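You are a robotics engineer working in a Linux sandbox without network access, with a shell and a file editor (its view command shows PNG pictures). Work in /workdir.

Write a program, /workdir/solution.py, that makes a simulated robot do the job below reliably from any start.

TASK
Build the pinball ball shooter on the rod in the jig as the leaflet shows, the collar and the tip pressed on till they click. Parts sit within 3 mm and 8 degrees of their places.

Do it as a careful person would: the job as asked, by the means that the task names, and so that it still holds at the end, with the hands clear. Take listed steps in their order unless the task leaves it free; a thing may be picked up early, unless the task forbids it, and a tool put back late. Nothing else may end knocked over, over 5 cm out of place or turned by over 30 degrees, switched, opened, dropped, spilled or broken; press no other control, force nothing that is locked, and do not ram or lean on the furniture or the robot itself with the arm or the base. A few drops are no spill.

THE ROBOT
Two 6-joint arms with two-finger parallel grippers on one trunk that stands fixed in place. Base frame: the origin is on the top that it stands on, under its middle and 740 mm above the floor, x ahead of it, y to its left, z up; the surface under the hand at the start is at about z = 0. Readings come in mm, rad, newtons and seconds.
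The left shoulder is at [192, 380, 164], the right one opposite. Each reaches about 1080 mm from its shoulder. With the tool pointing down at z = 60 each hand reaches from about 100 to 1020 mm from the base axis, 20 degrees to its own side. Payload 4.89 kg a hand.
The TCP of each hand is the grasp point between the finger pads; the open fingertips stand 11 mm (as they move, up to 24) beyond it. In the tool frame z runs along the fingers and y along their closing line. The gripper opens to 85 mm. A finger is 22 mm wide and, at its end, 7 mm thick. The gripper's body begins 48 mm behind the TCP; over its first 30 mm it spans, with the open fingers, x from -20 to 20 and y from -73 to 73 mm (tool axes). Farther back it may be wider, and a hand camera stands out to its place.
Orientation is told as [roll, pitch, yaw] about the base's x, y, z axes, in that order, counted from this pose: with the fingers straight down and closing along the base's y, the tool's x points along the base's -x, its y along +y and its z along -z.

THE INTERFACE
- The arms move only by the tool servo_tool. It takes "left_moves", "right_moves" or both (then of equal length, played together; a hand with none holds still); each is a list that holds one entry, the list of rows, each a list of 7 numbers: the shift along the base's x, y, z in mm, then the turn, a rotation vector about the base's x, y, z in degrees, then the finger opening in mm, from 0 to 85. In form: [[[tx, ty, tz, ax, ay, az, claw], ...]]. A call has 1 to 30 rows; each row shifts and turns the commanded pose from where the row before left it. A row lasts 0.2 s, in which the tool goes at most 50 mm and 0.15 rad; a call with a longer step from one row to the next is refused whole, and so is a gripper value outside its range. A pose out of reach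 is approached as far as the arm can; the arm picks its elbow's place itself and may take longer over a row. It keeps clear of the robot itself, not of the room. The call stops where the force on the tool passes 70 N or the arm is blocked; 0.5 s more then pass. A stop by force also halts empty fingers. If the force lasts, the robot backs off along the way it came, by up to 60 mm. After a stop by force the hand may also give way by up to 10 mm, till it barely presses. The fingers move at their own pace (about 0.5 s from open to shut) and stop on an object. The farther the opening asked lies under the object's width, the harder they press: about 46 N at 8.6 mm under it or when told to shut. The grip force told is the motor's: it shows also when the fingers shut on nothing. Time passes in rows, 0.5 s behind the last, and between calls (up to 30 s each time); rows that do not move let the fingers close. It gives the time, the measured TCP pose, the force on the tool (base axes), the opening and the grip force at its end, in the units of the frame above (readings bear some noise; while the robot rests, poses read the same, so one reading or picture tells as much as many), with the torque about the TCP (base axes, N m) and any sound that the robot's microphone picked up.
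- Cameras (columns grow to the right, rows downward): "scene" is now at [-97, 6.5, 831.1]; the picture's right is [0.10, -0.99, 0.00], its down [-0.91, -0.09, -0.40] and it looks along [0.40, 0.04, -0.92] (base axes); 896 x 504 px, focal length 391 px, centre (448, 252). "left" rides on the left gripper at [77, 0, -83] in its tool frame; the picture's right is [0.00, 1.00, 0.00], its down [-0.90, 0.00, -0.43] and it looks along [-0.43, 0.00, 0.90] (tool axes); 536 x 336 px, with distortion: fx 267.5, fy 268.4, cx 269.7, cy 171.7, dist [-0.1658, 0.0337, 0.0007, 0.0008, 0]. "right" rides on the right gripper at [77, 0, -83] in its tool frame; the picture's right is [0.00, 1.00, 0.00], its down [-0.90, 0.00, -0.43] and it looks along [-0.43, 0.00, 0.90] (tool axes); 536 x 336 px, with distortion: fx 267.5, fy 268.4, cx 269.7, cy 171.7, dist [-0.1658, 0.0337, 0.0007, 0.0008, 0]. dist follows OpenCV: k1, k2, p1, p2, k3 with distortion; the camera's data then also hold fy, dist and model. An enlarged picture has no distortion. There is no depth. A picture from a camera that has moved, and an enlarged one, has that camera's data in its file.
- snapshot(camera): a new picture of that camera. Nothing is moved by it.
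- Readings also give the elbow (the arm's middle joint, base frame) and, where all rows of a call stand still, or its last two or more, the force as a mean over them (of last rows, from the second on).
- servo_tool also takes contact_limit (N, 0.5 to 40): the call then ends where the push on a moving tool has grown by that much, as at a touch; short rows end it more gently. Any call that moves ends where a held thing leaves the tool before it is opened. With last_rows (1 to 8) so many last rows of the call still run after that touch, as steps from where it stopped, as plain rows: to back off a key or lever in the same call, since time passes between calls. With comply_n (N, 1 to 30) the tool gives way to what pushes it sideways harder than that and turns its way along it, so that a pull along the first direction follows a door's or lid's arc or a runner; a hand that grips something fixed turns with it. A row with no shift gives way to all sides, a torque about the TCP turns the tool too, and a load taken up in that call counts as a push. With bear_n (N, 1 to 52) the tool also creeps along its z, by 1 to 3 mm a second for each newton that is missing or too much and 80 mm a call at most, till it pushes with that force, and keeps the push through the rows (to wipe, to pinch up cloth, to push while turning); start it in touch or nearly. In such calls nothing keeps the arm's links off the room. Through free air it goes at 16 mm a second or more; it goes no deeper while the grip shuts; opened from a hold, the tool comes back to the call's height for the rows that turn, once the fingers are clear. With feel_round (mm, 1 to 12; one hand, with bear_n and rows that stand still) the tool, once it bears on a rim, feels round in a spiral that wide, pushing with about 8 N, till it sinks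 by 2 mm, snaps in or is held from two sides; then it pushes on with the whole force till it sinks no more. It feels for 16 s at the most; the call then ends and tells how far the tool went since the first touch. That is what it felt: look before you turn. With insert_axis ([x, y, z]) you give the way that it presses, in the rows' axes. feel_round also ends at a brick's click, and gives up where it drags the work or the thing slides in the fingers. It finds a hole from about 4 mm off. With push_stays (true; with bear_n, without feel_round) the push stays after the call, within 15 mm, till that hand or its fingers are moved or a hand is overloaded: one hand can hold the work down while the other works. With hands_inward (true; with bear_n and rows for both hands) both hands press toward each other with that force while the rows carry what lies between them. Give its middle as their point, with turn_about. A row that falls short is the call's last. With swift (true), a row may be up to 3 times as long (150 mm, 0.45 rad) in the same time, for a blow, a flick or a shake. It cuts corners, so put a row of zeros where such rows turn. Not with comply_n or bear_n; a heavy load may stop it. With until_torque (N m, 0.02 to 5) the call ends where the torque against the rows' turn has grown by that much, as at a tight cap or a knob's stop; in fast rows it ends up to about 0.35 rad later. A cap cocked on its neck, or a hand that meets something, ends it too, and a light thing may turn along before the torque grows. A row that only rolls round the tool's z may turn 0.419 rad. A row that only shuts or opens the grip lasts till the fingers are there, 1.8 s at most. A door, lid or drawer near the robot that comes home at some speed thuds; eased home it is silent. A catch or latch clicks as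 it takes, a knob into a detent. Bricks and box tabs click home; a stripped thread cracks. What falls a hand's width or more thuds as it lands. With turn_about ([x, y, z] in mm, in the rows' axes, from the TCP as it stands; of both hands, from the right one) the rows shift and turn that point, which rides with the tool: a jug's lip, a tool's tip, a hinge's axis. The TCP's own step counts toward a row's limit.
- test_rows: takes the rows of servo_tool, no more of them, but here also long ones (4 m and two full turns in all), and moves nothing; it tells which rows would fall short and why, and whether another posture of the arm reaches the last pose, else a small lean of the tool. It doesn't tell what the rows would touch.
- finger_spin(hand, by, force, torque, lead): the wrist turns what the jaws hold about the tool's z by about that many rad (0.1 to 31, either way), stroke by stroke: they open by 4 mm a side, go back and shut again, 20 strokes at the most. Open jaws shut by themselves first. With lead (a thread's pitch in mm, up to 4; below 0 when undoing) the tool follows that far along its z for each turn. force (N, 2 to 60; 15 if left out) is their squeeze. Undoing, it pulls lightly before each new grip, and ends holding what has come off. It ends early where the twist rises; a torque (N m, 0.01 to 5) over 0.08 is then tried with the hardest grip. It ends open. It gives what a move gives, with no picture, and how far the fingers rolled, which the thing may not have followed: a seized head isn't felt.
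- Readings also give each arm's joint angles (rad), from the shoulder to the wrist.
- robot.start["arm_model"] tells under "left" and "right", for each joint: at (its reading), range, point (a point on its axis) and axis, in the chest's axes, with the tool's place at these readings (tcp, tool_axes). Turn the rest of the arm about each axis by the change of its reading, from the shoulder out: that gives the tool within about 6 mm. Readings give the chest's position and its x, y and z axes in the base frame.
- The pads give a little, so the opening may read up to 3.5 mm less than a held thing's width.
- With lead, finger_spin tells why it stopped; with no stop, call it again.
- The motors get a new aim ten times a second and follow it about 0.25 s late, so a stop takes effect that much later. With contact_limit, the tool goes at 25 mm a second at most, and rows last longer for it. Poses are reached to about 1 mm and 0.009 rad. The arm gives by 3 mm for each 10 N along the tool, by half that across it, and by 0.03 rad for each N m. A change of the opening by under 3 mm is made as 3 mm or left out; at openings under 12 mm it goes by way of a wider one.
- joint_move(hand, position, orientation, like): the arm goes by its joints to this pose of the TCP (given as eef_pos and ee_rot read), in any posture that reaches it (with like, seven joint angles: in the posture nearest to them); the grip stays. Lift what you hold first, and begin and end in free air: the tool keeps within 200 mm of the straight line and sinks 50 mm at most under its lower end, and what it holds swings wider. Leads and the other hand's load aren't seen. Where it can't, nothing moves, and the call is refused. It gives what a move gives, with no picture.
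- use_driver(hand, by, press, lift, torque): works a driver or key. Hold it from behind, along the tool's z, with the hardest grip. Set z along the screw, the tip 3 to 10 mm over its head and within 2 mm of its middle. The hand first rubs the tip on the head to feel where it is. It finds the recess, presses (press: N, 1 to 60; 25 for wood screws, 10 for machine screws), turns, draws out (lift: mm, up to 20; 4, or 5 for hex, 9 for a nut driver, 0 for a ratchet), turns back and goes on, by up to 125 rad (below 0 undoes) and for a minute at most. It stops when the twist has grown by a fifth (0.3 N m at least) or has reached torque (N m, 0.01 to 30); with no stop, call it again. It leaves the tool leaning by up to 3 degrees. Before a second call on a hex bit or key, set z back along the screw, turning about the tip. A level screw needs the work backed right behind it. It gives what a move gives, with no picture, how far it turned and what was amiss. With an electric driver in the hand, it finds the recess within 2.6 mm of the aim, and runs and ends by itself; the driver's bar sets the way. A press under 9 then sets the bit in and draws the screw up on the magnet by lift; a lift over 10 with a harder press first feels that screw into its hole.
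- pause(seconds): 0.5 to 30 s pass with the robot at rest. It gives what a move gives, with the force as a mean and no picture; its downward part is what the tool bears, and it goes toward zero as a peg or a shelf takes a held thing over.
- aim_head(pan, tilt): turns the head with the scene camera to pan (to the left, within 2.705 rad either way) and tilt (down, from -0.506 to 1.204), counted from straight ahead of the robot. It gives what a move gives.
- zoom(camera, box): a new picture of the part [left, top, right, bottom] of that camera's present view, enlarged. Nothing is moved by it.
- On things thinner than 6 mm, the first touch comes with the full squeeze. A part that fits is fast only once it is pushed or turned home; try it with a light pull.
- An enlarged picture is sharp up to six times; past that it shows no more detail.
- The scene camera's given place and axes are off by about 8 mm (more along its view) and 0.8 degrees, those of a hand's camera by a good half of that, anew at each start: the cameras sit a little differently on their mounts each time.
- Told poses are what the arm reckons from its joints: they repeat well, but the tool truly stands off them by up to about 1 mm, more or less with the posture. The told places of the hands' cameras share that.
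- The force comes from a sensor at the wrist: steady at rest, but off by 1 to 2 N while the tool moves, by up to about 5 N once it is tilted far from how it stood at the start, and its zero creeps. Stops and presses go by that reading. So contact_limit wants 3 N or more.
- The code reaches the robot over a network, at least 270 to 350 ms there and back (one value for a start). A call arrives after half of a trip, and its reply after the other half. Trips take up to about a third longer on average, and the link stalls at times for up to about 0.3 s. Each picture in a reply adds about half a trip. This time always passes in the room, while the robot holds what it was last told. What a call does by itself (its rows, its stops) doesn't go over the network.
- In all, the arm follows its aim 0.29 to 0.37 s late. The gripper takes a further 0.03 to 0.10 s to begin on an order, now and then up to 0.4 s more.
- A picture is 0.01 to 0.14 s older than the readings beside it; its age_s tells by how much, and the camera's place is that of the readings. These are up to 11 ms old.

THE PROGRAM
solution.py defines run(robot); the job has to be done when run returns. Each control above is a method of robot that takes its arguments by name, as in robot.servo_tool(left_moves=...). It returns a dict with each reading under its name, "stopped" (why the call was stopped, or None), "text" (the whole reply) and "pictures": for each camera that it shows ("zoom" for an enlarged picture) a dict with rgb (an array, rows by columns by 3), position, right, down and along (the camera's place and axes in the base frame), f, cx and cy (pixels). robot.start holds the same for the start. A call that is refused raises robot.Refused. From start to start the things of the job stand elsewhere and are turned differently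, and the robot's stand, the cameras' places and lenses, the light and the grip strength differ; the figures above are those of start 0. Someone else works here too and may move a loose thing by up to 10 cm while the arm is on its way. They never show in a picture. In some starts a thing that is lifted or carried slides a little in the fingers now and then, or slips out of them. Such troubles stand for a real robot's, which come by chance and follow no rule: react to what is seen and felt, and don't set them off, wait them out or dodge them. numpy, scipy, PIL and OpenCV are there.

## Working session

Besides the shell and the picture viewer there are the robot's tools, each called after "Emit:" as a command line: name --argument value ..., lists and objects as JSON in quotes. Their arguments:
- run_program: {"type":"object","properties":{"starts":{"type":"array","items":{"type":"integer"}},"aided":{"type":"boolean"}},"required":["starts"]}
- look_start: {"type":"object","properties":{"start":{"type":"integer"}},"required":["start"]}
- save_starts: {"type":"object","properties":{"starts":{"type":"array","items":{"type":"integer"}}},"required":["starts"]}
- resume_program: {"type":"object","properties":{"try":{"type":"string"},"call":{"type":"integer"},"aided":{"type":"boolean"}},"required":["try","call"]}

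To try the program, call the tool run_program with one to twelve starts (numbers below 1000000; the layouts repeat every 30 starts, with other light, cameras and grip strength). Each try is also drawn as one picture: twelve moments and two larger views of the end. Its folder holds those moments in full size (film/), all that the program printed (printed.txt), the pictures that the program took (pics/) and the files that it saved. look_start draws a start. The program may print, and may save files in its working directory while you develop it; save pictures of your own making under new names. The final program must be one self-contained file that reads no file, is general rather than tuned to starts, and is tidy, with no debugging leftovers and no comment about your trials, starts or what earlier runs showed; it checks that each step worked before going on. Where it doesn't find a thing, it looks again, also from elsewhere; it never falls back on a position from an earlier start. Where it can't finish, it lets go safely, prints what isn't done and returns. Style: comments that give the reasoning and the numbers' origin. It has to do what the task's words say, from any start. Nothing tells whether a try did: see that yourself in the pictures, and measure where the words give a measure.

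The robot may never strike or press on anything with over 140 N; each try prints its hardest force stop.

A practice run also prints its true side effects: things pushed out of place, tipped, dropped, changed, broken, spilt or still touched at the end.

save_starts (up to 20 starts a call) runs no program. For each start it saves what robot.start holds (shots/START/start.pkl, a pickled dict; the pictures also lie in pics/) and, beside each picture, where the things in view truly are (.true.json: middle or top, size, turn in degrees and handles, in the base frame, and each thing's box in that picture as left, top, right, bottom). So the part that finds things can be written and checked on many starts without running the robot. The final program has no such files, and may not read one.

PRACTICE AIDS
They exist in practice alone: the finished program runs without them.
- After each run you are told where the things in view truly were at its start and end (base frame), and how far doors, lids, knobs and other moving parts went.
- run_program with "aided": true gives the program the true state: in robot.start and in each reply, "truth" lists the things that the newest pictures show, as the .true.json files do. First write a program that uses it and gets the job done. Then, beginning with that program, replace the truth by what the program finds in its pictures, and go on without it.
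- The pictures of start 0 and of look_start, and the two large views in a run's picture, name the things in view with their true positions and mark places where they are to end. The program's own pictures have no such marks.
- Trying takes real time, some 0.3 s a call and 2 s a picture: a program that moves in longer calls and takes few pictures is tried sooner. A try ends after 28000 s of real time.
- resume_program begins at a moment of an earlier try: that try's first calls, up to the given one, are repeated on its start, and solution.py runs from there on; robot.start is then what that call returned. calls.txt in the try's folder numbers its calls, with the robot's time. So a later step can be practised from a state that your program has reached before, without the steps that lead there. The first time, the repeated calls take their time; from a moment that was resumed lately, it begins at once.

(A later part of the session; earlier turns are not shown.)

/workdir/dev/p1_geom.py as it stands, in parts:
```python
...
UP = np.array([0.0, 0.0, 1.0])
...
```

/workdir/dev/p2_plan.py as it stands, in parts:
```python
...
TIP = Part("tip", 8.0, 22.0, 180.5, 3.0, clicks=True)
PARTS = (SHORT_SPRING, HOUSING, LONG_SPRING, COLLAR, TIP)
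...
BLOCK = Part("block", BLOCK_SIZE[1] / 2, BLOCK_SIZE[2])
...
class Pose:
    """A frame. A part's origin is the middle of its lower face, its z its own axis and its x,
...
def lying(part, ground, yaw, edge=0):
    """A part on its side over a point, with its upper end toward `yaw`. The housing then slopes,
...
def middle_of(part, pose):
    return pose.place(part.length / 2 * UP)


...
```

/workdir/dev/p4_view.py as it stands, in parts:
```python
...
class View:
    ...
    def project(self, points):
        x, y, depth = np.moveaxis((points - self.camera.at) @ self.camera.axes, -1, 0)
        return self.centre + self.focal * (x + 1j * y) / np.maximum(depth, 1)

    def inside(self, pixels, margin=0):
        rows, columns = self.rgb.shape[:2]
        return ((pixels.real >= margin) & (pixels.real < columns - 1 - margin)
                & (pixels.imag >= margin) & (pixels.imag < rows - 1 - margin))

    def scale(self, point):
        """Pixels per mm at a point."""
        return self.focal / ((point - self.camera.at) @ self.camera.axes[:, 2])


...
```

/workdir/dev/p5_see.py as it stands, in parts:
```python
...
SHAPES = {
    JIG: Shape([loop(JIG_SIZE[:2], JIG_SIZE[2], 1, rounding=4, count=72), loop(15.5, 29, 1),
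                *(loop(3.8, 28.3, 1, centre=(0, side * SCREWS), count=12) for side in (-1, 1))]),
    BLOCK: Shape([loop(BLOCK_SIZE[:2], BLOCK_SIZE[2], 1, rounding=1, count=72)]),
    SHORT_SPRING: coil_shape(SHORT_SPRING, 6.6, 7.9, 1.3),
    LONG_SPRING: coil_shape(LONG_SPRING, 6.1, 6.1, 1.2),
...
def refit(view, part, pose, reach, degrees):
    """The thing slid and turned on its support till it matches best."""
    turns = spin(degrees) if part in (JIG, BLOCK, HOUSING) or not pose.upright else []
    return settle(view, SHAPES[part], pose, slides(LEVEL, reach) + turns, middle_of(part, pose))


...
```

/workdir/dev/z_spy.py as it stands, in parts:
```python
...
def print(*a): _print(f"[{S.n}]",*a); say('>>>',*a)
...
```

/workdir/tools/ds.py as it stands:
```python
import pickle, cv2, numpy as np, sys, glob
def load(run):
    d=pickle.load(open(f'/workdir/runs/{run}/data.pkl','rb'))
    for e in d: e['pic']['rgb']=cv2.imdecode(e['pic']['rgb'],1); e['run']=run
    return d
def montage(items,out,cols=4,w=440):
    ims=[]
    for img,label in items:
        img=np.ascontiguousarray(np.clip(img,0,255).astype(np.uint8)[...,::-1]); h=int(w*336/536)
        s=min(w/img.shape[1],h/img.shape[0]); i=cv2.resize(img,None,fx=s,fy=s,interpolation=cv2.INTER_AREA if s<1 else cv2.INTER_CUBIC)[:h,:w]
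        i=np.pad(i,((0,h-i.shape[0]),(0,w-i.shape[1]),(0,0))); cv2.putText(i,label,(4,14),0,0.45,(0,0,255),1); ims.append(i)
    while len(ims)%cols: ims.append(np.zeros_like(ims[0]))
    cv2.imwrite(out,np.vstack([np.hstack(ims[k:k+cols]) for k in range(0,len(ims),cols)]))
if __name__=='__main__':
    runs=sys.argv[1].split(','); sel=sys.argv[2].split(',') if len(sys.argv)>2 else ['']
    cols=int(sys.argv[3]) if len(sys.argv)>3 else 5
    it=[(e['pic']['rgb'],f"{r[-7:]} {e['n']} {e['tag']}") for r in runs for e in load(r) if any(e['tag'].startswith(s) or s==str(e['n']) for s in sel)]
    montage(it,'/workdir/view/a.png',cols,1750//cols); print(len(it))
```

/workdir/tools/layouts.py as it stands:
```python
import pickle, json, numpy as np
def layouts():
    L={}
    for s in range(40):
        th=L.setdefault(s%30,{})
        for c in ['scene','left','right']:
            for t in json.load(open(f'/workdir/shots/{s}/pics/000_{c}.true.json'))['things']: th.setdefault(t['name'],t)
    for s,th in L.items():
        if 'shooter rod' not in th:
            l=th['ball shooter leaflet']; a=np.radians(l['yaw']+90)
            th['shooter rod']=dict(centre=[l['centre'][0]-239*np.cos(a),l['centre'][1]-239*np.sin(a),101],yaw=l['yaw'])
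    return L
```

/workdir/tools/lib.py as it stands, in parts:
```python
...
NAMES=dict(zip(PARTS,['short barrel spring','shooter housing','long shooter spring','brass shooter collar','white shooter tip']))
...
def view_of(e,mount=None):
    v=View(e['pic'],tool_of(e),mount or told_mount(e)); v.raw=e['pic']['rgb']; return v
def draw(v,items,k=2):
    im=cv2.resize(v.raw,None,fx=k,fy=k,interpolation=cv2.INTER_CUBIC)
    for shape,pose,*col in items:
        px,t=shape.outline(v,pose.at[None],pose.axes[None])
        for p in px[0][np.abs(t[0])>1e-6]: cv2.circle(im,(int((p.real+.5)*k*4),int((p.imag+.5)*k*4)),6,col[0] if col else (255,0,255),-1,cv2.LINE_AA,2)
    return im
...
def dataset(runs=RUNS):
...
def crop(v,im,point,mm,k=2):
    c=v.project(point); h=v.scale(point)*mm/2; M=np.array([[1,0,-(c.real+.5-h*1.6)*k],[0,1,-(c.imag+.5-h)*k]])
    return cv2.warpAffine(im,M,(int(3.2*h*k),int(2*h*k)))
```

Emit:
run_program --starts '[16,17,18,19,20,21,22,23,24,25,26,27]' --aided true

```text
start 16: the program ran to its end; ended at 458 s after 247 calls; force stops 0; side effects: none; picture: runs/017_start16/film.png
truly, at the start (base frame, mm): short barrel spring middle [447.0, 367.0, 10.0], turned -62.0 degrees; shooter housing middle [103.0, -50.0, 23.0], turned -96.0 degrees; long shooter spring middle [260.0, 356.0, 44.0], turned -126.0 degrees; brass shooter collar middle [20.0, 91.0, 5.0], turned 171.0 degrees; white shooter tip middle [133.0, 215.0, 8.0], turned 75.0 degrees; ball shooter leaflet middle [370.0, 4.0, 133.0], turned -121.0 degrees; shooter rod middle [166.0, 138.0, 101.0], turned -123.0 degrees; scrap tray middle [454.0, 547.0, 13.0], turned -123.0 degrees
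truly, at the end (base frame, mm): short barrel spring middle [166.0, 138.0, 42.0], turned -94.0 degrees; shooter housing middle [166.0, 139.0, 74.0], turned 55.0 degrees; long shooter spring middle [167.0, 139.0, 130.0], turned -96.0 degrees; brass shooter collar middle [166.0, 138.0, 169.0], turned 179.0 degrees; white shooter tip middle [166.0, 138.0, 192.0], turned 121.0 degrees
[211] To fit the tip: it lies a little differently from near; trying again.
[247] The shooter is built.

start 17: the program ran to its end; ended at 407 s after 239 calls; force stops 0; side effects: none; picture: runs/017_start17/film.png
truly, at the start (base frame, mm): short barrel spring middle [167.0, 1.0, 10.0], turned -175.0 degrees; shooter housing middle [86.0, -69.0, 23.0], turned -102.0 degrees; brass shooter collar middle [76.0, 215.0, 5.0], turned -142.0 degrees; white shooter tip middle [198.0, -79.0, 8.0], turned -39.0 degrees; ball shooter leaflet middle [473.0, 115.0, 133.0], turned -78.0 degrees; shooter rod middle [232.0, 74.0, 101.0], turned -78.0 degrees; playfield leaflet middle [345.0, 812.0, 133.0], turned -78.0 degrees; spring peg block middle [185.0, 272.0, 10.0], turned -98.0 degrees
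truly, at the end (base frame, mm): shooter housing middle [233.0, 74.0, 74.0], turned -78.0 degrees; long shooter spring middle [233.0, 74.0, 130.0], turned -105.0 degrees; brass shooter collar middle [232.0, 74.0, 169.0], turned -158.0 degrees; white shooter tip middle [232.0, 74.0, 192.0], turned -147.0 degrees
[239] The shooter is built.

start 18: the program ran to its end; ended at 483 s after 283 calls; force stops 0; side effects: none; picture: runs/017_start18/film.png
truly, at the start (base frame, mm): short barrel spring middle [118.0, 109.0, 10.0], turned 2.0 degrees; shooter housing middle [244.0, -219.0, 23.0], turned -41.0 degrees; long shooter spring middle [138.0, 321.0, 44.0], turned -55.0 degrees; brass shooter collar middle [163.0, 57.0, 5.0], turned 143.0 degrees; white shooter tip middle [385.0, -184.0, 8.0], turned 123.0 degrees; ball shooter leaflet middle [466.0, 122.0, 133.0], turned -78.0 degrees
truly, at the end (base frame, mm): shooter housing middle [232.0, 74.0, 74.0], turned -79.0 degrees; long shooter spring middle [232.0, 74.0, 130.0], turned -96.0 degrees; brass shooter collar middle [232.0, 74.0, 169.0], turned 135.0 degrees; white shooter tip middle [232.0, 74.0, 192.0], turned 179.0 degrees
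[153] To fit the long spring: there is no way to that grip; trying again.
[154] To fit the long spring: there is no way to that grip; trying again.
[232] To fit the tip: it is no longer where it was seen; trying again.
[283] The shooter is built.

start 19: the program ran to its end; ended at 426 s after 254 calls; force stops 0; side effects: none; picture: runs/017_start19/film.png
truly, at the start (base frame, mm): short barrel spring middle [251.0, -44.0, 10.0], turned 104.0 degrees; shooter housing middle [282.0, -178.0, 23.0], turned -67.0 degrees; long shooter spring middle [175.0, 331.0, 44.0], turned -73.0 degrees; brass shooter collar middle [145.0, 80.0, 5.0], turned -55.0 degrees; white shooter tip middle [294.0, -89.0, 8.0], turned 17.0 degrees; ball shooter leaflet middle [466.0, 122.0, 133.0], turned -78.0 degrees
truly, at the end (base frame, mm): short barrel spring middle [232.0, 74.0, 42.0], turned 76.0 degrees; shooter housing middle [233.0, 74.0, 74.0], turned -79.0 degrees; long shooter spring middle [232.0, 74.0, 130.0], turned -64.0 degrees; brass shooter collar middle [232.0, 74.0, 169.0], turned -55.0 degrees; white shooter tip middle [232.0, 74.0, 192.0], turned 148.0 degrees
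[254] The shooter is built.

start 20: the program ran to its end; ended at 491 s after 279 calls; force stops 0; side effects: none; picture: runs/017_start20/film.png
truly, at the start (base frame, mm): short barrel spring middle [23.0, 294.0, 10.0], turned -18.0 degrees; shooter housing middle [151.0, -229.0, 23.0], turned -122.0 degrees; long shooter spring middle [244.0, 300.0, 44.0], turned -115.0 degrees; brass shooter collar middle [277.0, -54.0, 5.0], turned -64.0 degrees; white shooter tip middle [93.0, -36.0, 8.0], turned 113.0 degrees; ball shooter leaflet middle [469.0, 124.0, 133.0], turned -78.0 degrees; shooter rod middle [232.0, 74.0, 101.0], turned -78.0 degrees
truly, at the end (base frame, mm): shooter housing middle [233.0, 73.0, 74.0], turned -77.0 degrees; long shooter spring middle [232.0, 73.0, 130.0], turned -114.0 degrees; brass shooter collar middle [232.0, 74.0, 169.0], turned -64.0 degrees; white shooter tip middle [232.0, 74.0, 192.0], turned -77.0 degrees
[110] To fit the short spring: it is no longer where it was seen; trying again.
[279] The shooter is built.

start 21: the program ran to its end; ended at 545 s after 325 calls; force stops 0; side effects: none; picture: runs/017_start21/film.png
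truly, at the start (base frame, mm): short barrel spring middle [191.0, 405.0, 10.0], turned -87.0 degrees; shooter housing middle [200.0, -182.0, 23.0], turned -78.0 degrees; long shooter spring middle [268.0, 345.0, 44.0], turned -97.0 degrees; brass shooter collar middle [180.0, -9.0, 5.0], turned 30.0 degrees; white shooter tip middle [342.0, -202.0, 8.0], turned 152.0 degrees; ball shooter leaflet middle [487.0, -31.0, 133.0], turned -62.0 degrees; spring peg block middle [262.0, 295.0, 10.0], turned -97.0 degrees
truly, at the end (base frame, mm): short barrel spring middle [191.0, 405.0, 10.0], turned -87.0 degrees; shooter housing middle [200.0, -182.0, 23.0], turned -78.0 degrees; long shooter spring middle [268.0, 345.0, 44.0], turned -97.0 degrees; brass shooter collar middle [180.0, -9.0, 5.0], turned 30.0 degrees; white shooter tip middle [342.0, -202.0, 8.0], turned 152.0 degrees
[323] Can't fit the short spring: neither hand can get at it.
[325] Not done: fit the short spring, fit the housing, set the housing straight, fit the long spring, fit the collar, press the collar on, keep the housing straight, fit the tip, press the tip on.

start 22: the program ran to its end; ended at 452 s after 246 calls; force stops 0; side effects: none; picture: runs/017_start22/film.png
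truly, at the start (base frame, mm): short barrel spring middle [46.0, 249.0, 10.0], turned 134.0 degrees; shooter housing middle [319.0, -162.0, 23.0], turned 172.0 degrees; long shooter spring middle [115.0, 281.0, 44.0], turned -92.0 degrees; brass shooter collar middle [218.0, 294.0, 5.0], turned -79.0 degrees; white shooter tip middle [142.0, -141.0, 8.0], turned 17.0 degrees; brass post nut middle [154.0, 827.0, 63.0], turned -78.0 degrees; playfield leaflet middle [345.0, 812.0, 133.0], turned -78.0 degrees; ball shooter leaflet middle [466.0, 122.0, 133.0], turned -78.0 degrees; scrap tray middle [146.0, 567.0, 13.0], turned -78.0 degrees; new cover middle [76.0, 944.0, 16.0], turned -78.0 degrees; cover rest middle [68.0, 949.0, 7.0], turned -78.0 degrees; shooter rod middle [232.0, 74.0, 101.0], turned -78.0 degrees
truly, at the end (base frame, mm): shooter housing middle [232.0, 74.0, 74.0], turned 102.0 degrees; long shooter spring middle [232.0, 74.0, 130.0], turned -124.0 degrees; brass shooter collar middle [232.0, 74.0, 169.0], turned -86.0 degrees; white shooter tip middle [232.0, 74.0, 192.0], turned -146.0 degrees
[142] To fit the long spring: there is no way to that grip; trying again.
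[206] To fit the tip: it lies a little differently from near; trying again.
[246] The shooter is built.

start 23: the program ran to its end; ended at 835 s after 461 calls; force stops 0; side effects: none; picture: runs/017_start23/film.png
truly, at the start (base frame, mm): short barrel spring middle [81.0, 141.0, 10.0], turned 19.0 degrees; shooter housing middle [183.0, -18.0, 23.0], turned 99.0 degrees; brass shooter collar middle [292.0, -38.0, 5.0], turned 75.0 degrees; white shooter tip middle [233.0, -93.0, 8.0], turned 174.0 degrees; ball shooter leaflet middle [466.0, 122.0, 133.0], turned -78.0 degrees; shooter rod middle [232.0, 74.0, 101.0], turned -78.0 degrees; spring peg block middle [167.0, 270.0, 10.0], turned -75.0 degrees; scrap tray middle [146.0, 567.0, 13.0], turned -78.0 degrees
truly, at the end (base frame, mm): shooter housing middle [232.0, 74.0, 74.0], turned 102.0 degrees; long shooter spring middle [233.0, 74.0, 130.0], turned -63.0 degrees; brass shooter collar middle [232.0, 74.0, 169.0], turned 75.0 degrees; white shooter tip middle [232.0, 74.0, 192.0], turned 82.0 degrees
[249] To fit the tip: it doesn't go over the rod's top; trying again.
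[307] To fit the tip: it doesn't go over the rod's top; trying again.
[373] To fit the tip: it isn't to be seen on the rod; trying again.
[420] To fit the tip: it lies a little differently from near; trying again.
[461] The shooter is built.

start 24: the program ran to its end; ended at 426 s after 235 calls; force stops 0; side effects: none; picture: runs/017_start24/film.png
truly, at the start (base frame, mm): short barrel spring middle [306.0, 372.0, 10.0], turned -165.0 degrees; shooter housing middle [85.0, 170.0, 23.0], turned -26.0 degrees; long shooter spring middle [231.0, 338.0, 44.0], turned -154.0 degrees; brass shooter collar middle [118.0, 27.0, 5.0], turned 50.0 degrees; white shooter tip middle [30.0, -99.0, 8.0], turned -118.0 degrees; ball shooter leaflet middle [366.0, 7.0, 133.0], turned -123.0 degrees; scrap tray middle [454.0, 547.0, 13.0], turned -123.0 degrees; shooter rod middle [166.0, 138.0, 101.0], turned -123.0 degrees; spring peg block middle [186.0, 316.0, 10.0], turned -154.0 degrees; playfield leaflet middle [768.0, 580.0, 133.0], turned -123.0 degrees; brass post nut middle [644.0, 725.0, 63.0], turned -123.0 degrees
truly, at the end (base frame, mm): short barrel spring middle [167.0, 138.0, 42.0], turned -142.0 degrees; shooter housing middle [167.0, 139.0, 74.0], turned 54.0 degrees; long shooter spring middle [167.0, 138.0, 130.0], turned -124.0 degrees; brass shooter collar middle [167.0, 138.0, 169.0], turned 50.0 degrees; white shooter tip middle [167.0, 138.0, 192.0], turned 157.0 degrees
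[235] The shooter is built.

start 25: the program ran to its end; ended at 429 s after 249 calls; force stops 0; side effects: none; picture: runs/017_start25/film.png
truly, at the start (base frame, mm): short barrel spring middle [249.0, 373.0, 10.0], turned -104.0 degrees; shooter housing middle [239.0, -205.0, 23.0], turned 74.0 degrees; long shooter spring middle [117.0, 279.0, 44.0], turned -91.0 degrees; brass shooter collar middle [153.0, 10.0, 5.0], turned -169.0 degrees; white shooter tip middle [225.0, -120.0, 8.0], turned 40.0 degrees; ball shooter leaflet middle [469.0, 118.0, 133.0], turned -72.0 degrees; shooter rod middle [232.0, 74.0, 101.0], turned -78.0 degrees; spring peg block middle [115.0, 229.0, 10.0], turned -91.0 degrees
truly, at the end (base frame, mm): short barrel spring middle [233.0, 73.0, 42.0], turned -125.0 degrees; shooter housing middle [232.0, 74.0, 74.0], turned 98.0 degrees; long shooter spring middle [233.0, 74.0, 130.0], turned -97.0 degrees; brass shooter collar middle [232.0, 74.0, 169.0], turned -178.0 degrees; white shooter tip middle [232.0, 74.0, 192.0], turned -129.0 degrees
[249] The shooter is built.

start 26: the program ran to its end; ended at 440 s after 246 calls; force stops 0; side effects: none; picture: runs/017_start26/film.png
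truly, at the start (base frame, mm): short barrel spring middle [43.0, 198.0, 10.0], turned -111.0 degrees; shooter housing middle [167.0, -33.0, 23.0], turned 92.0 degrees; long shooter spring middle [138.0, 291.0, 44.0], turned -51.0 degrees; brass shooter collar middle [274.0, 283.0, 5.0], turned -97.0 degrees; white shooter tip middle [119.0, 22.0, 8.0], turned -94.0 degrees; ball shooter leaflet middle [474.0, 108.0, 133.0], turned -76.0 degrees; shooter rod middle [232.0, 74.0, 101.0], turned -78.0 degrees; spring peg block middle [169.0, 252.0, 10.0], turned -51.0 degrees; scrap tray middle [146.0, 567.0, 13.0], turned -78.0 degrees
truly, at the end (base frame, mm): shooter housing middle [232.0, 74.0, 74.0], turned 102.0 degrees; long shooter spring middle [232.0, 74.0, 130.0], turned -57.0 degrees; brass shooter collar middle [232.0, 74.0, 169.0], turned -104.0 degrees; white shooter tip middle [232.0, 74.0, 192.0], turned -62.0 degrees
[246] The shooter is built.

start 27: the program ran to its end; ended at 463 s after 278 calls; force stops 0; side effects: none; picture: runs/017_start27/film.png
truly, at the start (base frame, mm): short barrel spring middle [203.0, 334.0, 10.0], turned 144.0 degrees; shooter housing middle [387.0, -160.0, 23.0], turned -130.0 degrees; long shooter spring middle [104.0, 314.0, 44.0], turned -104.0 degrees; brass shooter collar middle [203.0, -117.0, 5.0], turned 151.0 degrees; white shooter tip middle [158.0, 88.0, 8.0], turned -3.0 degrees; ball shooter leaflet middle [466.0, 122.0, 133.0], turned -78.0 degrees; shooter rod middle [232.0, 74.0, 101.0], turned -78.0 degrees; spring peg block middle [92.0, 266.0, 10.0], turned -104.0 degrees; scrap tray middle [146.0, 567.0, 13.0], turned -78.0 degrees
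truly, at the end (base frame, mm): short barrel spring middle [233.0, 74.0, 42.0], turned 125.0 degrees; shooter housing middle [232.0, 74.0, 74.0], turned -79.0 degrees; long shooter spring middle [232.0, 74.0, 130.0], turned -139.0 degrees; brass shooter collar middle [232.0, 74.0, 169.0], turned 162.0 degrees; white shooter tip middle [232.0, 74.0, 192.0], turned 106.0 degrees
[147] To fit the long spring: there is no way to that grip; trying again.
[161] To fit the long spring: there is no way to that grip; trying again.
[162] To fit the long spring: there is no way to that grip; trying again.
[163] To fit the long spring: there is no way to that grip; trying again.
[242] To fit the tip: it lies a little differently from near; trying again.
[278] The shooter is built.
```

```bash
cd /workdir; grep -v "lead .* NO" runs/017_start21/log.txt | cut -c1-170 | head -70; echo ======; sed -n '/PLAN tip/,$p' runs/017_start23/log.txt | cut -c1-200; grep -h " tip" runs/017_start23/log.txt | head -8
```

```text
[8 12s] jig [230.1  78.5   0. ] 0.88
[20 39s] adjust 9 jig [232.6  74. ] [232.0, 74.0, 101.0] mount [-0.5 -1.7  5.4] miss [0.  0.2 0.1 0.1 0.  0.1 0.1 0.1 0.1]
[23 42s] leaflet 0.30 [ 90.3 -13.5   1. ]
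[26 47s] leaflet 0.28 [ 91.3 -16.4   1. ]
[29 54s] leaflet 0.28 [ 90.7 -17.    1. ]
[33 57s]   lead block 0.90 err [ 0.9 -1.8 -5. ] dyaw 0 
[35 57s]   lead block 0.51 err [ 5.3 33.7 -5. ] dyaw 0 
[38 64s]   confirm block 0.89 err [-0.2  0.6 -5. ] dyaw -0 
[43 68s]   lead collar 0.92 err [-0.   0.8  0. ] 
[45 68s]   lead long spring 0.41 err [ -83.1 -345.9  -10.5] 
[46 68s]   lead long spring 0.41 err [ -40.6 -272.5   17.5] 
[47 68s]   lead short spring 0.57 err [ -10.9 -413.    -0.5] 
[52 77s]   confirm collar 0.83 err [0.6 0.4 0. ] 
[55 79s]   confirm long spring NO 0.13 err [ -83.1 -345.9  -10.5]
[58 85s]   confirm long spring NO 0.18 err [ -83.1 -345.9  -10.5]
[66 94s]   lead housing 0.72 err [ 0.1  1.  -0.5] dyaw -0 
[69 94s]   lead long spring 0.41 err [ -67.4 -529.8  -10.5] 
[71 94s]   lead short spring 0.59 err [   9.4 -586.2   -0.5] 
[76 103s]   confirm housing 0.52 err [ 1.1 -0.2 -0.5] dyaw 0 
[81 110s]   lead long spring 0.67 err [-76.9  59.6 -10.5] 
[84 110s]   lead short spring 0.71 err [ 2.6  0.9 -0.5] 
[89 119s]   confirm long spring NO 0.13 err [-76.9  59.6 -10.5]
[92 126s]   confirm long spring NO 0.17 err [-76.9  59.6 -10.5]
[96 136s]   confirm short spring 0.56 err [ 0.8  1.1 -0.5] 
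[103 146s]   lead tip 0.75 err [-0.4  2.   0. ] dyaw -0  both 0.75 0.67
[110 155s]   confirm tip 0.80 err [-1.5  0.2  0. ] dyaw -0  both 0.80 0.45
[114 161s]   no viewpoint [ 34.1 416.8   8. ] 500
[121 175s]   no viewpoint [ 28.3 446.2   8. ] 500
[121 175s]   no viewpoint [ 22.4 475.6   8. ] 500
[121 175s]   no viewpoint [ 62.1 391.8   8. ] 500
[121 175s]   no viewpoint [ 62.1 430.    8. ] 500
[126 179s]   no viewpoint [ 56.2 459.4   8. ] 500
[130 184s]   lead long spring 0.47 err [ 234.7 -544.   -10.5] BADCOLOUR
[132 184s]   lead long spring 0.40 err [ 234.4 -542.8  -10.5] BADCOLOUR
[132 184s]   no viewpoint [ 91.5 397.6   8. ] 500
[139 194s]   lead long spring 0.37 err [ -93.7 -365.5  -10.5] BADCOLOUR
[145 198s]   no viewpoint [ 73.9 485.9   8. ] 500
[145 198s]   no viewpoint [  23.6 -411.3    8. ] 500
[149 202s]   lead long spring 0.44 err [-72.4  47.2 -10.5] 
[153 208s]   confirm long spring NO 0.12 err [-72.4  47.2 -10.5]
[156 214s]   confirm long spring NO 0.04 err [-72.4  47.2 -10.5]
[164 228s]   lead long spring 0.47 err [ -46.9 -234.3   -9. ] dyaw 171 BADCOLOUR
[185 262s]   no viewpoint [ 54.7 390.3   8. ] 500
[185 262s]   no viewpoint [371.  453.4   8. ] 500
[185 262s]   no viewpoint [ 48.9 419.7   8. ] 500
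[189 270s]   lead long spring 0.47 err [ -30.7 -277.9   -9. ] dyaw 110 BADCOLOUR
[192 279s]   no viewpoint [ 43.  449.1   8. ] 500
[192 279s]   no viewpoint [ 37.1 478.5   8. ] 500
[195 285s]   no viewpoint [  45.6 -406.9    8. ] 500
[201 290s]   no viewpoint [ 82.7 403.5   8. ] 500
[201 290s]   no viewpoint [ 76.8 432.9   8. ] 500
[204 297s]   no viewpoint [ 70.9 462.4   8. ] 500
[224 334s] adjust 9 jig [232.   74.2] [232.0, 74.0, 101.0] mount [  0.1   0.  -11.5] miss [0.2 0.2 0.1 0.2 0.1 0.1 0.1 0.2 0.1]
[228 337s]   lead long spring 0.40 err [ -82.8 -347.2  -10.5] 
[229 337s]   lead long spring 0.37 err [ -41.4 -251.1   -9. ] dyaw -159 BADCOLOUR
[232 345s]   confirm long spring NO 0.09 err [ -82.8 -347.2  -10.5]
[235 351s]   confirm long spring NO 0.16 err [ -82.8 -347.2  -10.5]
[252 377s]   lead long spring 0.39 err [  80.9 -551.5  -10.5] BADCOLOUR
[257 385s]   lead long spring 0.49 err [-58.9  63.8 -10.5] 
[262 392s]   confirm long spring NO 0.02 err [-58.9  63.8 -10.5]
[265 399s]   confirm long spring NO 0.02 err [-58.9  63.8 -10.5]
[269 403s]   lead long spring 0.53 err [ -35.2 -269.1   -9. ] dyaw 110 BADCOLOUR
[270 403s]   lead long spring 0.36 err [ -71.9 -357.   -10.5] BADCOLOUR
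[271 403s]   lead long spring 0.39 err [ -40.2 -299.1   -9. ] dyaw -162 BADCOLOUR
[276 413s]   lead long spring 0.48 err [ -45.5 -528.5  -37. ] dyaw -103 BADCOLOUR
[280 426s]   no viewpoint [ 31.6 407.6   8. ] 500
[290 450s]   lead long spring 0.42 err [ -39.  -251.6   -9. ] dyaw -172 BADCOLOUR
[291 450s]   lead long spring 0.39 err [ -33.2 -286.4   -9. ] dyaw -155 BADCOLOUR
[303 475s]   no viewpoint [ 65.5 391.7   8. ] 500
[303 475s]   no viewpoint [ 81.4 425.7   8. ] 500
======
[198 338s] PLAN tip [224.7 -91.7   8. ] lying ('right', -24, 16.0, 32.0, np.float64(0.5), None)
[202 348s]   pick tip 0.61 err [ 2.2 -0.  -0. ] dyaw -180 BADCOLOUR both 0.61 0.54
[206 356s]   picked 13.6 13.6
[210 365s]   slip [0.5 0.7 0. ] 0.35 err [0.7 0.8 1.1] tilt 179
[249 437s]   feel 7 None at [4.2 3.8 5.5] F [-0.2  1.1 -0.6]
[249 437s] >>> To fit the tip: it doesn't go over the rod's top; trying again.
[255 452s] PLAN tip [224.3 -91.9   8. ] lying ('right', 0, 16.0, 32.0, np.float64(1.0), None)
[259 457s]   pick tip 0.60 err [ 1.3  0.3 -0. ] dyaw -90 BADCOLOUR both 0.60 0.59
[263 465s]   picked 13.1 13.1
[268 478s]   slip [-0.2  0.1  0. ] 0.32 err [-0.7  0.4  0.9] tilt 178
[307 545s]   feel 7 None at [-3.8  3.7  5.8] F [ 1.3  2.2 -0.8]
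[307 545s] >>> To fit the tip: it doesn't go over the rod's top; trying again.
[314 564s] PLAN tip [224.4 -91.5   8. ] lying ('left', -24, 16.0, 32.0, np.float64(1.2), None)
[326 587s] adjust 9 jig [233.   73.3] [232.0, 74.0, 101.0] mount [1.6 0.6 5.9] miss [0.2 0.2 0.5 0.1 0.  0.3 0.2 0.2 0.3]
[331 602s]   pick tip 0.60 err [ 2.4  0.3 -0. ] dyaw -89 BADCOLOUR both 0.60 0.59
[335 611s]   picked 13.1 13.1
[339 618s]   slip [-3.6  0.9  0. ] 0.33 err [-3.4  0.9  2.1] tilt 176
[359 656s]   feel 7 [ 3.6 -0.4] at [ 4.4  0.4 -7.2] F [ 2.4 -5.   1.7]
[361 660s]   feel 16 [0. 0.] at [ -0.2   0.2 -15.6] F [ 2.5 -4.7  1.7]
[362 661s]   ! ['heard: thud']
[373 677s]   on rod tip 0.15 None
[373 677s] >>> To fit the tip: it isn't to be seen on the rod; trying again.
[382 691s]   on rod tip 0.15 None
[385 696s]   confirm block 0.93 err [-1.4 -1.4 -5. ] dyaw 0 
[385 696s]   no viewpoint [238.8  82.2  36. ] 500
[389 701s]   lead tip NO 0.49 err [0.9 1.5 1. ] tilt 107 both 0.39 0.49
[399 719s]   lead tip 0.69 err [-3.7 -0.7 -2. ] dyaw 101 tilt 107  both 0.47 0.69
[400 719s]   lead tip NO 0.29 err [  45.3 -113.6   -2. ] dyaw -112 tilt 107 both 0.33 0.29
[403 724s]   confirm tip 0.53 err [ 0.6  0.8 -2. ] dyaw 101 tilt 107  both 0.53 0.47
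[403 724s] surveyed ['block', 'tip'] tiles 7
[403 724s] PLAN tip [385.4  25.4   8. ] lying ('left', 0, 16.0, 26.0, np.float64(2.2), array([275.3, -76.5,   8. ]))
[407 734s]   pick tip 0.58 err [ 2.7 -0.3 -2. ] dyaw 98 tilt 107  both 0.58 0.49
[411 742s]   picked 13.1 13.1
[416 753s] PLAN tip [275.3 -76.5   8. ] lying ('left', -24, 16.0, 32.0, np.float64(0.3), None)
[420 758s]   pick tip 0.79 err [ 1.1 -1.4 -0. ] dyaw 91  both 0.79 0.36
[420 758s] >>> To fit the tip: it lies a little differently from near; trying again.
[420 758s] PLAN tip [281.  -73.9   8. ] lying ('left', -24, 16.0, 32.0, np.float64(0.3), None)
[423 761s]   pick tip 0.76 err [ 1.7 -1.5 -0. ] dyaw 91  both 0.76 0.43
[427 769s]   picked 13.1 13.1
[431 777s]   slip [-0.1 -0.5 -0. ] 0.48 err [-0.7  0.3 -0.8] tilt 3
[439 794s]   feel 7 [-1.7  0.7] at [-1.6  0.7 -5.9] F [0.4 2.5 2.8]
[441 798s]   feel 16 [0. 0.] at [  0.1   0.2 -13.9] F [-0.1  2.3  9.2]
[447 807s]   on rod tip 0.61 ('2.2', 'err [ 1.  -1.  -0.3] tilt 2', '-0.0')
[452 818s]   ! ['heard: snap']
[456 824s]   proud 0.7 push 24 op 0.0
[458 826s]   pressed tip 2
[461 834s] >>> The shooter is built.
[461 834s] real 1511 cpu 23
[39 55s]   lead tip 0.75 err [0.3 2.5 0. ] dyaw -0  both 0.69 0.75
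[54 75s]   confirm tip 0.62 err [2.6 0.1 0. ] dyaw 180  both 0.59 0.62
[198 338s] PLAN tip [224.7 -91.7   8. ] lying ('right', -24, 16.0, 32.0, np.float64(0.5), None)
[202 348s]   pick tip 0.61 err [ 2.2 -0.  -0. ] dyaw -180 BADCOLOUR both 0.61 0.54
[249 437s] >>> To fit the tip: it doesn't go over the rod's top; trying again.
[255 452s] PLAN tip [224.3 -91.9   8. ] lying ('right', 0, 16.0, 32.0, np.float64(1.0), None)
[259 457s]   pick tip 0.60 err [ 1.3  0.3 -0. ] dyaw -90 BADCOLOUR both 0.60 0.59
[307 545s] >>> To fit the tip: it doesn't go over the rod's top; trying again.
```

```bash
cd /workdir; for s in 18 22 27; do echo == $s; sed -n '/PLAN long/,/picked/p' runs/017_start$s/log.txt | cut -c1-250; done; for s in 16 17 18 19 20 22 24 25 26 27; do echo == $s; grep -E "(lead|confirm|pick) tip [0-9]|pick tip|PLAN tip" runs/017_start$s/log.txt | cut -c1-170; done
```

```text
== 18
[151 241s] PLAN long spring [137.9 321.3  10. ] upright ('right', 40, 14.0, 30.0, np.float64(0.4), None)
[153 243s] test_rows right hand would fall short: row 17 (row 17: the arm would meet the robot's body; short by 19.0 mm and 0.0 rad; another posture of the arm reaches the last pose)
[153 243s] >>> To fit the long spring: there is no way to that grip; trying again.
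[153 243s] PLAN long spring [137.9 321.3  10. ] upright ('right', 40, 14.0, 30.0, np.float64(0.9), None)
[154 243s] test_rows right hand would fall short: row 17 (row 17: the arm would meet the robot's body; short by 26.0 mm and 0.0 rad; no clear posture reaches the last pose from here)
[154 243s] >>> To fit the long spring: there is no way to that grip; trying again.
[154 243s] PLAN long spring [137.9 321.3  10. ] upright ('left', 40, 14.0, 30.0, np.float64(1.1), None)
[166 267s] adjust 9 jig [231.6  73.8] [232.0, 74.0, 101.0] mount [-3.9 -5.8  4.5] miss [0.1 0.1 0.1 0.1 0.3 0.  0.1 0.1 0.1]
[171 279s]   pick long spring 0.86 err [-0.  -0.1 -0.5] 
[175 288s]   picked 14.4 14.4
== 22
[140 252s] PLAN long spring [113.2 280.6  10. ] upright ('right', 40, 14.0, 30.0, np.float64(0.2), None)
[142 255s] test_rows right hand would fall short: row 17, 18, 19, 20, 21 (row 17: the arm would meet the other arm; short by 20.0 mm and 0.0 rad; another posture of the arm reaches the last pose)
[142 255s] >>> To fit the long spring: there is no way to that grip; trying again.
[142 255s] PLAN long spring [113.2 280.6  10. ] upright ('right', 40, 14.0, 30.0, np.float64(0.8), None)
[145 262s]   pick long spring 0.93 err [-0.7 -0.  -0.5] 
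[149 271s]   picked 14.0 14.0
== 27
[145 210s] PLAN long spring [104.1 313.4  10. ] upright ('right', 40, 14.0, 30.0, np.float64(1.3), None)
[147 213s] test_rows right hand would fall short: row 17 (row 17: the arm would meet the robot's body; short by 35.0 mm and 0.0 rad; no clear posture reaches the last pose from here)
[147 213s] >>> To fit the long spring: there is no way to that grip; trying again.
[147 213s] PLAN long spring [104.1 313.4  10. ] upright ('left', 48, 14.0, 30.0, np.float64(1.6), None)
[159 236s] adjust 9 jig [232.   73.7] [232.0, 74.0, 101.0] mount [-3.9  0.9 -1.5] miss [0.1 0.2 0.3 0.1 0.2 0.3 0.3 0.2 0.2]
[161 238s] test_rows left hand would fall short: row 20 (row 20: the arm would meet the robot's body; short by 18.0 mm and 0.0 rad; no clear posture reaches the last pose from here; it does with the tool turned by [0.227,
[161 238s] >>> To fit the long spring: there is no way to that grip; trying again.
[161 238s] PLAN long spring [104.1 313.4  10. ] upright ('left', 40, 14.0, 30.0, np.float64(1.3), None)
[162 238s] test_rows left hand would fall short: row 24 (row 24: the arm would meet the robot's body; short by 25.0 mm and 0.0 rad; no clear posture reaches the last pose from here)
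[162 238s] >>> To fit the long spring: there is no way to that grip; trying again.
[162 238s] PLAN long spring [104.1 313.4  10. ] upright ('left', 48, 14.0, 30.0, np.float64(1.8), None)
[163 238s] test_rows left hand would fall short: row 24 (row 24: the arm would meet the robot's body; short by 31.0 mm and 0.0 rad; no clear posture reaches the last pose from here)
[163 238s] >>> To fit the long spring: there is no way to that grip; trying again.
[163 238s] PLAN long spring [104.1 313.4  10. ] upright ('left', 40, 14.0, 30.0, np.float64(2.0), None)
[167 252s]   pick long spring 0.80 err [ 0.2 -0.4 -0.5] 
[171 261s]   picked 14.1 14.1
== 16
[39 60s]   lead tip 0.72 err [-0.2 -2.1  0. ] dyaw -1  both 0.72 0.62
[54 81s]   confirm tip 0.75 err [ 1.2 -1.4  0. ] dyaw 0  both 0.75 0.54
[193 347s] PLAN tip [131.4 203.    8. ] lying ('right', 24, 16.0, 32.0, np.float64(1.1), array([ 48.2, 268. ,   8. ]))
[197 355s]   pick tip 0.72 err [ 0.7 -0.8  0. ] dyaw -0  both 0.72 0.63
[206 378s] PLAN tip [ 48.2 268.    8. ] lying ('right', -24, 16.0, 32.0, np.float64(0.7), None)
[211 389s]   pick tip 0.71 err [ 0.7  0.5 -0. ] dyaw -90  both 0.71 0.39
[211 389s] PLAN tip [ 53.2 270.    8. ] lying ('right', -24, 16.0, 32.0, np.float64(0.6), None)
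[214 392s]   pick tip 0.73 err [ 0.7  0.8 -0. ] dyaw -90  both 0.73 0.36
== 17
[37 54s]   lead tip 0.67 err [1.6 0.  0. ] dyaw 0  both 0.60 0.67
[51 71s]   confirm tip 0.74 err [ 0.5 -0.5  0. ] dyaw 0  both 0.74 0.44
[202 334s] PLAN tip [189.9 -72.6   8. ] lying ('right', -24, 16.0, 32.0, np.float64(0.4), None)
[206 342s]   pick tip 0.69 err [ 0.  0. -0.] dyaw 0  both 0.69 0.32
== 18
[100 141s]   lead tip 0.81 err [1.  0.2 0. ] dyaw 0  both 0.81 0.67
[104 145s]   confirm tip 0.63 err [0.1 0.6 0. ] dyaw -0  both 0.63 0.58
[228 382s] PLAN tip [ 391.1 -192.6    8. ] lying ('left', -12, 16.0, 32.0, np.float64(0.5), None)
[232 388s]   pick tip NO 0.03 err [-64.9  13.6   0. ] dyaw 80 both 0.03 0.03
[240 399s]   lead tip 0.81 err [-1.3 -1.   0. ] dyaw -90  both 0.68 0.81
[243 403s]   confirm tip 0.70 err [-1.8 -1.3  0. ] dyaw -89  both 0.70 0.53
[243 403s] PLAN tip [ 440.6 -190.3    8. ] lying ('right', 0, 16.0, 32.0, np.float64(2.3), None)
[250 420s]   pick tip 0.75 err [-0.1  0.3 -0. ] dyaw -89  both 0.75 0.36
== 19
[38 56s]   lead tip 0.75 err [-1.2 -0.   0. ] dyaw -3  both 0.75 0.66
[51 73s]   confirm tip 0.75 err [ 0.3 -0.   0. ] dyaw -0  both 0.75 0.41
[217 358s] PLAN tip [283.8 -92.2   8. ] lying ('right', -12, 16.0, 32.0, np.float64(0.6), None)
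[221 365s]   pick tip 0.77 err [-0.2 -0.8  0. ] dyaw 0  both 0.77 0.36
== 20
[38 57s]   lead tip 0.72 err [0.2 0.4 0. ] dyaw -0  both 0.72 0.69
[39 57s]   lead tip 0.55 err [120.2 219.8  10. ] dyaw 43 BADCOLOUR both 0.55 0.41
[51 75s]   confirm tip 0.72 err [-0.3 -0.3  0. ] dyaw -0  both 0.72 0.39
[123 189s]   confirm tip 0.78 err [-1.9  0.6  0. ] dyaw -0  both 0.78 0.41
[242 416s] PLAN tip [ 95.3 -45.6   8. ] lying ('left', 12, 16.0, 32.0, np.float64(1.0), None)
[246 425s]   pick tip 0.74 err [-1.   1.1  0. ] dyaw 0  both 0.74 0.43
== 22
[71 117s]   lead tip 0.71 err [-2.1 -1.8  0. ] dyaw -1  both 0.71 0.61
[75 125s]   confirm tip 0.65 err [-2.2 -2.2  0. ] dyaw 179  both 0.62 0.65
[202 369s] PLAN tip [ 150.4 -140.2    8. ] lying ('right', 0, 16.0, 32.0, np.float64(0.7), None)
[206 375s]   pick tip 0.66 err [-0.5 -0.2 -0. ] dyaw 0  both 0.64 0.66
[206 375s] PLAN tip [ 131.  -144.4    8. ] lying ('right', -24, 16.0, 32.0, np.float64(0.4), None)
[210 384s]   pick tip 0.71 err [-0.9 -1.  -0. ] dyaw -0  both 0.71 0.28
== 24
[85 116s]   lead tip 0.78 err [-1. -1.  0.] dyaw 0  both 0.72 0.78
[88 121s]   confirm tip 0.61 err [-1.1 -0.2  0. ] dyaw 1  both 0.61 0.54
[197 346s] PLAN tip [ 33.9 -89.4   8. ] lying ('right', -12, 16.0, 32.0, np.float64(0.8), None)
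[201 356s]   pick tip 0.68 err [-0.3 -1.1  0. ] dyaw 0  both 0.68 0.35
== 25
[38 56s]   lead tip 0.77 err [ 2.7 -1.3 -0. ] dyaw 1  both 0.77 0.55
[51 70s]   confirm tip 0.78 err [ 1.  -1.3 -0. ] dyaw 0  both 0.78 0.42
[201 333s] PLAN tip [ 217.7 -128.4    8. ] lying ('left', 0, 16.0, 32.0, np.float64(1.6), None)
[217 367s]   pick tip 0.76 err [ 0.3  0.4 -0. ] dyaw 0  both 0.76 0.38
== 26
[39 56s]   lead tip 0.72 err [ 0.1 -0.3  0. ] dyaw 0  both 0.58 0.72
[55 80s]   confirm tip 0.81 err [-0.8 -0.3  0. ] dyaw -0  both 0.81 0.47
[193 335s] PLAN tip [119.1  32.6   8. ] lying ('right', -12, 22.0, 38.0, np.float64(1.3), array([186.3, -88. ,   8. ]))
[197 344s]   pick tip 0.79 err [-0.3 -0.8 -0. ] dyaw 1  both 0.79 0.58
[206 365s] PLAN tip [186.3 -88.    8. ] lying ('right', -12, 16.0, 32.0, np.float64(0.5), None)
[210 372s]   pick tip 0.61 err [-0.4 -0.6 -0. ] dyaw -89 BADCOLOUR both 0.61 0.34
== 27
[38 54s]   lead tip 0.77 err [ 0.7 -0.6  0. ] dyaw -0  both 0.77 0.59
[50 69s]   confirm tip 0.81 err [ 0.3 -0.2  0. ] dyaw -0  both 0.81 0.45
[224 355s] PLAN tip [147.3  88.4   8. ] lying ('left', 0, 16.0, 32.0, np.float64(0.7), array([95.4, 88.8,  8. ]))
[228 363s]   pick tip 0.69 err [ 0.3 -0.4 -0. ] dyaw -2  both 0.69 0.62
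[237 380s] PLAN tip [95.4 88.8  8. ] lying ('left', 0, 16.0, 32.0, np.float64(1.3), None)
[242 394s]   pick tip 0.75 err [-0.1 -0.2 -0. ] dyaw 90  both 0.75 0.35
[242 394s] PLAN tip [95.9 83.3  8. ] lying ('left', 0, 16.0, 32.0, np.float64(1.1), None)
[245 396s]   pick tip 0.76 err [-0.3 -0.5 -0. ] dyaw 90  both 0.76 0.36
```

```bash
cd /workdir; python - <<'EOF'
import sys; sys.path[:0]=['tools']
from ds import *
it=[(e['pic']['rgb'],f"21 {e['n']} {e['tag']}") for e in load('017_start21') if e['tag']=='take_stock'][:2]
it+=[(e['pic']['rgb'],f"23 {e['n']} {e['tag']}") for e in load('017_start23') if e['n'] in (39,54,202,210,259,331,339,365,399,403,407,420,431)]
it+=[(e['pic']['rgb'],f"22 {e['n']} {e['tag']}") for e in load('017_start22') if e['n'] in (75,206)]
it+=[(e['pic']['rgb'],f"16 {e['n']} {e['tag']}") for e in load('017_start16') if e['n'] in (197,)]
it+=[(e['pic']['rgb'],f"24 {e['n']} {e['tag']}") for e in load('017_start24') if e['n'] in (88,)]
it+=[(e['pic']['rgb'],f"18 {e['n']} {e['tag']}") for e in load('017_start18') if e['n'] in (104,)]
montage(it,'view/a.png',4,440)
EOF
```

```text
(no output)
```

View /workdir/view/a.png

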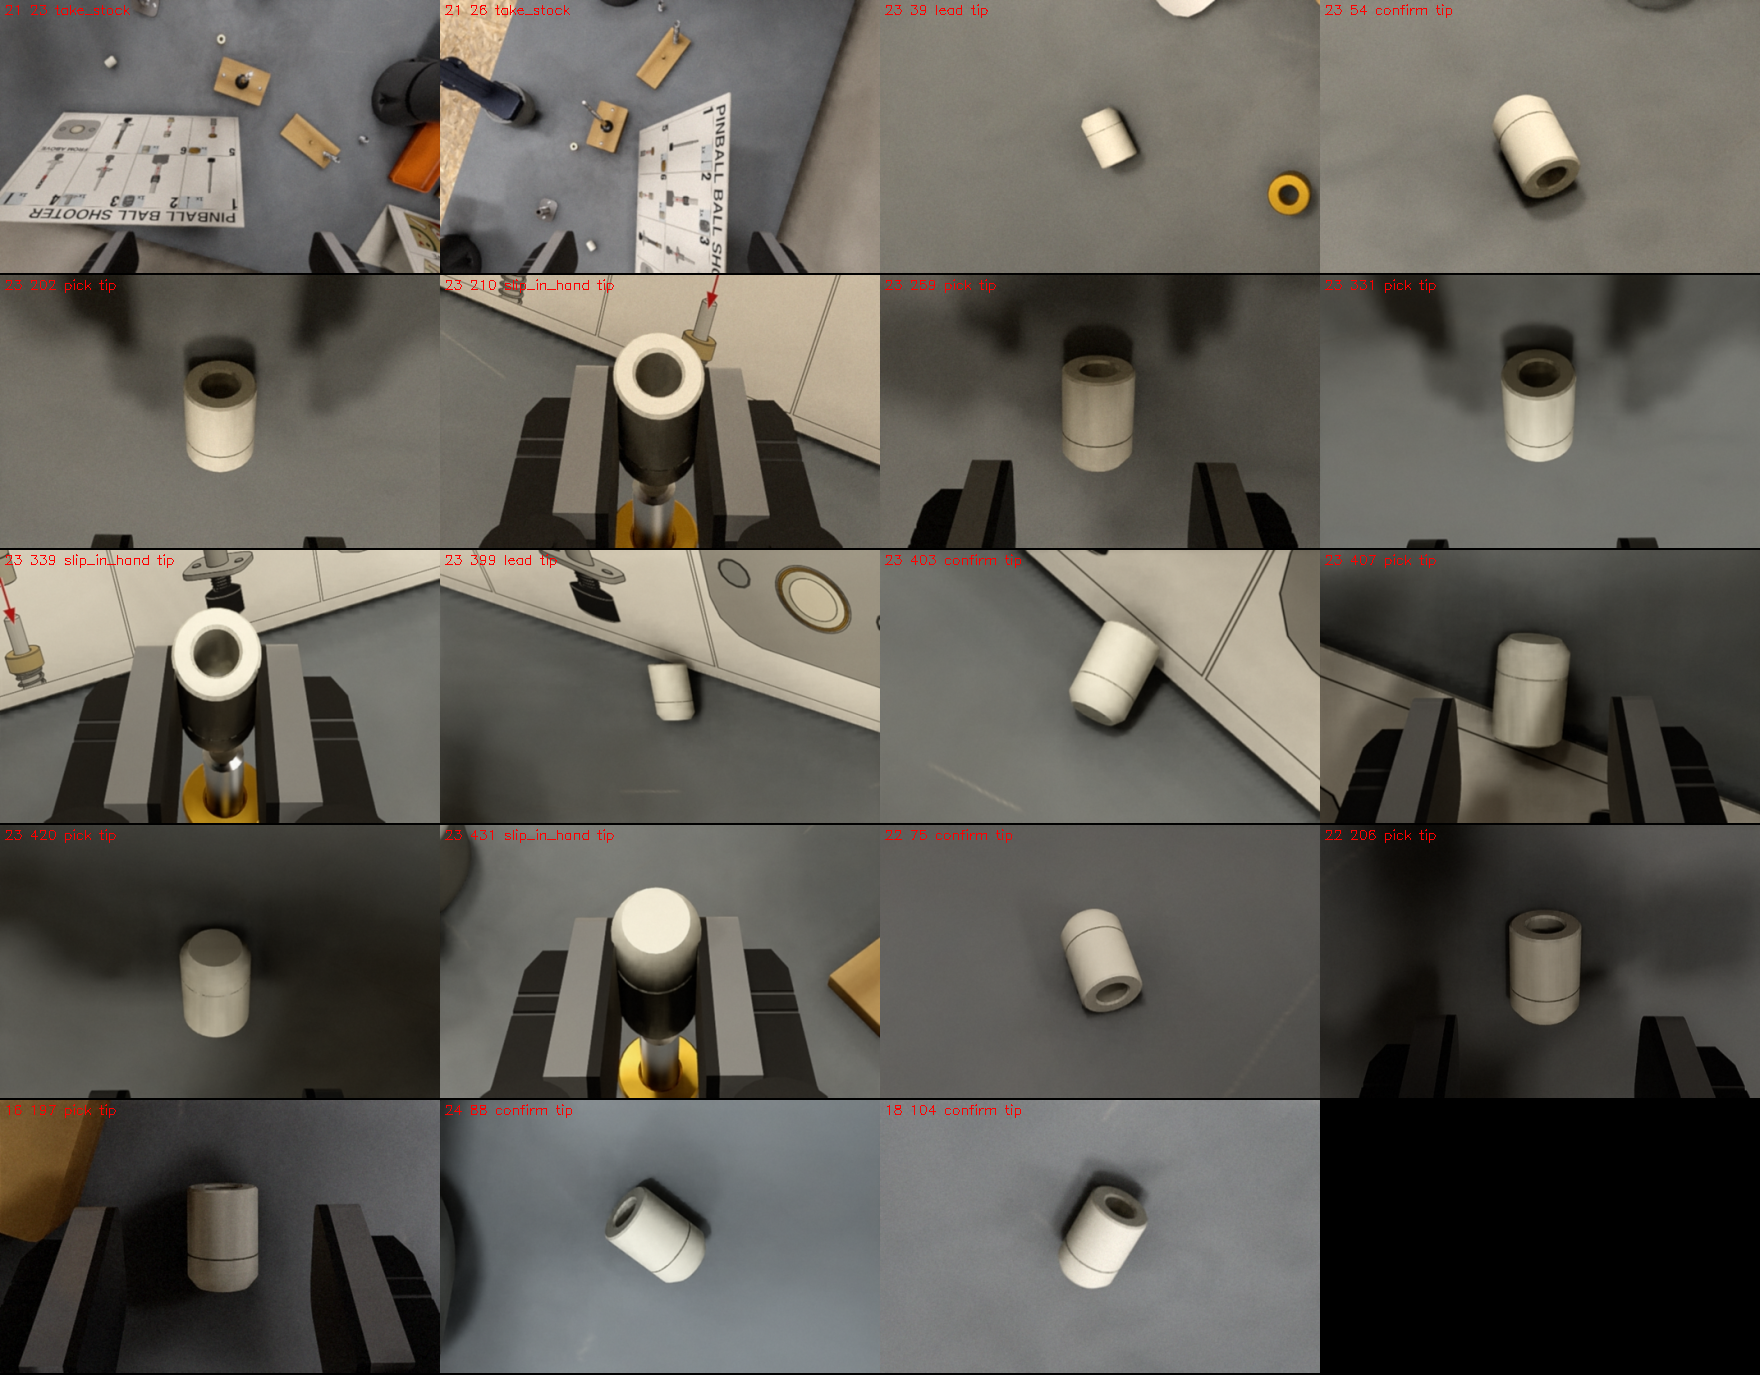

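```bash
cd /workdir; cat >> tools/lib.py <<'EOF'
def newset(pattern):
    for f in sorted(glob.glob(f'/workdir/runs/{pattern}/data.pkl')):
        d=load(f.split('/')[-2])
        for e in d:
            if 'poses' not in e: break
            e['mount']=Pose(*e['mount']); e['poses']={k:Pose(*v) for k,v in e['poses'].items()}; e['d']=d
            e['part']=next((p for p in (*PARTS,BLOCK) if e['tag'].endswith(p.name)),None)
            yield e
EOF
cat > tools/t_x.py <<'EOF'
exec(open('/workdir/tools/lib.py').read())
S=[]
import itertools
for e in itertools.chain(dataset(),newset('01[37]_*')):
    if e['part'] is not TIP or e['tag'].split()[0] not in ('cand','hover','lead','confirm','pick','setdown'): continue
    t=e['truth'].get(NAMES[TIP])
    if not t or NAMES[TIP] not in e['now'] or abs(t['tilt']-90)>3: continue
    v=view_of(e,e['mount']); c=np.array(t['centre'],float)
    if not v.inside(v.project(c),12*v.scale(c)): continue
    fits=[refit(v,TIP,lying(TIP,c-8*UP,np.radians(t['yaw']+k*90)),4,8) for k in range(4)]
    m=np.array([f[1] for f in fits]); k=int(np.argmax(m))
    first=[x['truth'][NAMES[TIP]] for x in e['d'] if NAMES[TIP] in x['truth']][0]
    fresh=first['centre']==t['centre'] and first['yaw']==t['yaw']
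    if m.max()<0.5: print('low',e['run'],e['n'],m); continue
    if fresh: k=0
    if e['run']=='017_start23' and e['n'] in (259,331): k=(k+2)%4
    S.append(dict(run=e['run'],n=e['n'],tag=e['tag'],pic=e['pic'],read=e['read'],hand=e['hand'],mount=(e['mount'].at,e['mount'].axes),pose=(fits[k][0].at,fits[k][0].axes),margin=m[k]-m[(k+2)%4],fresh=fresh))
pickle.dump(S,open('view/tips.pkl','wb')); print(len(S),np.sort([s['margin'] for s in S])[:20])
it=[]
for s in sorted(S,key=lambda s:s['margin'])[:8]:
    v=view_of(s,Pose(*s['mount'])); p=Pose(*s['pose']); it.append((crop(v,draw(v,[(SHAPES[TIP],p)],4),middle_of(TIP,p),30,4),f"{s['run']} {s['n']} {s['margin']:.2f}"))
montage(it,'view/a.png',3,590)
EOF
python tools/t_x.py
```

```text
104 [-0.07 -0.03 -0.03 -0.02 -0.    0.03  0.03  0.04  0.05  0.06  0.06  0.07  0.07  0.07  0.07  0.07  0.08  0.08  0.09  0.09]
```

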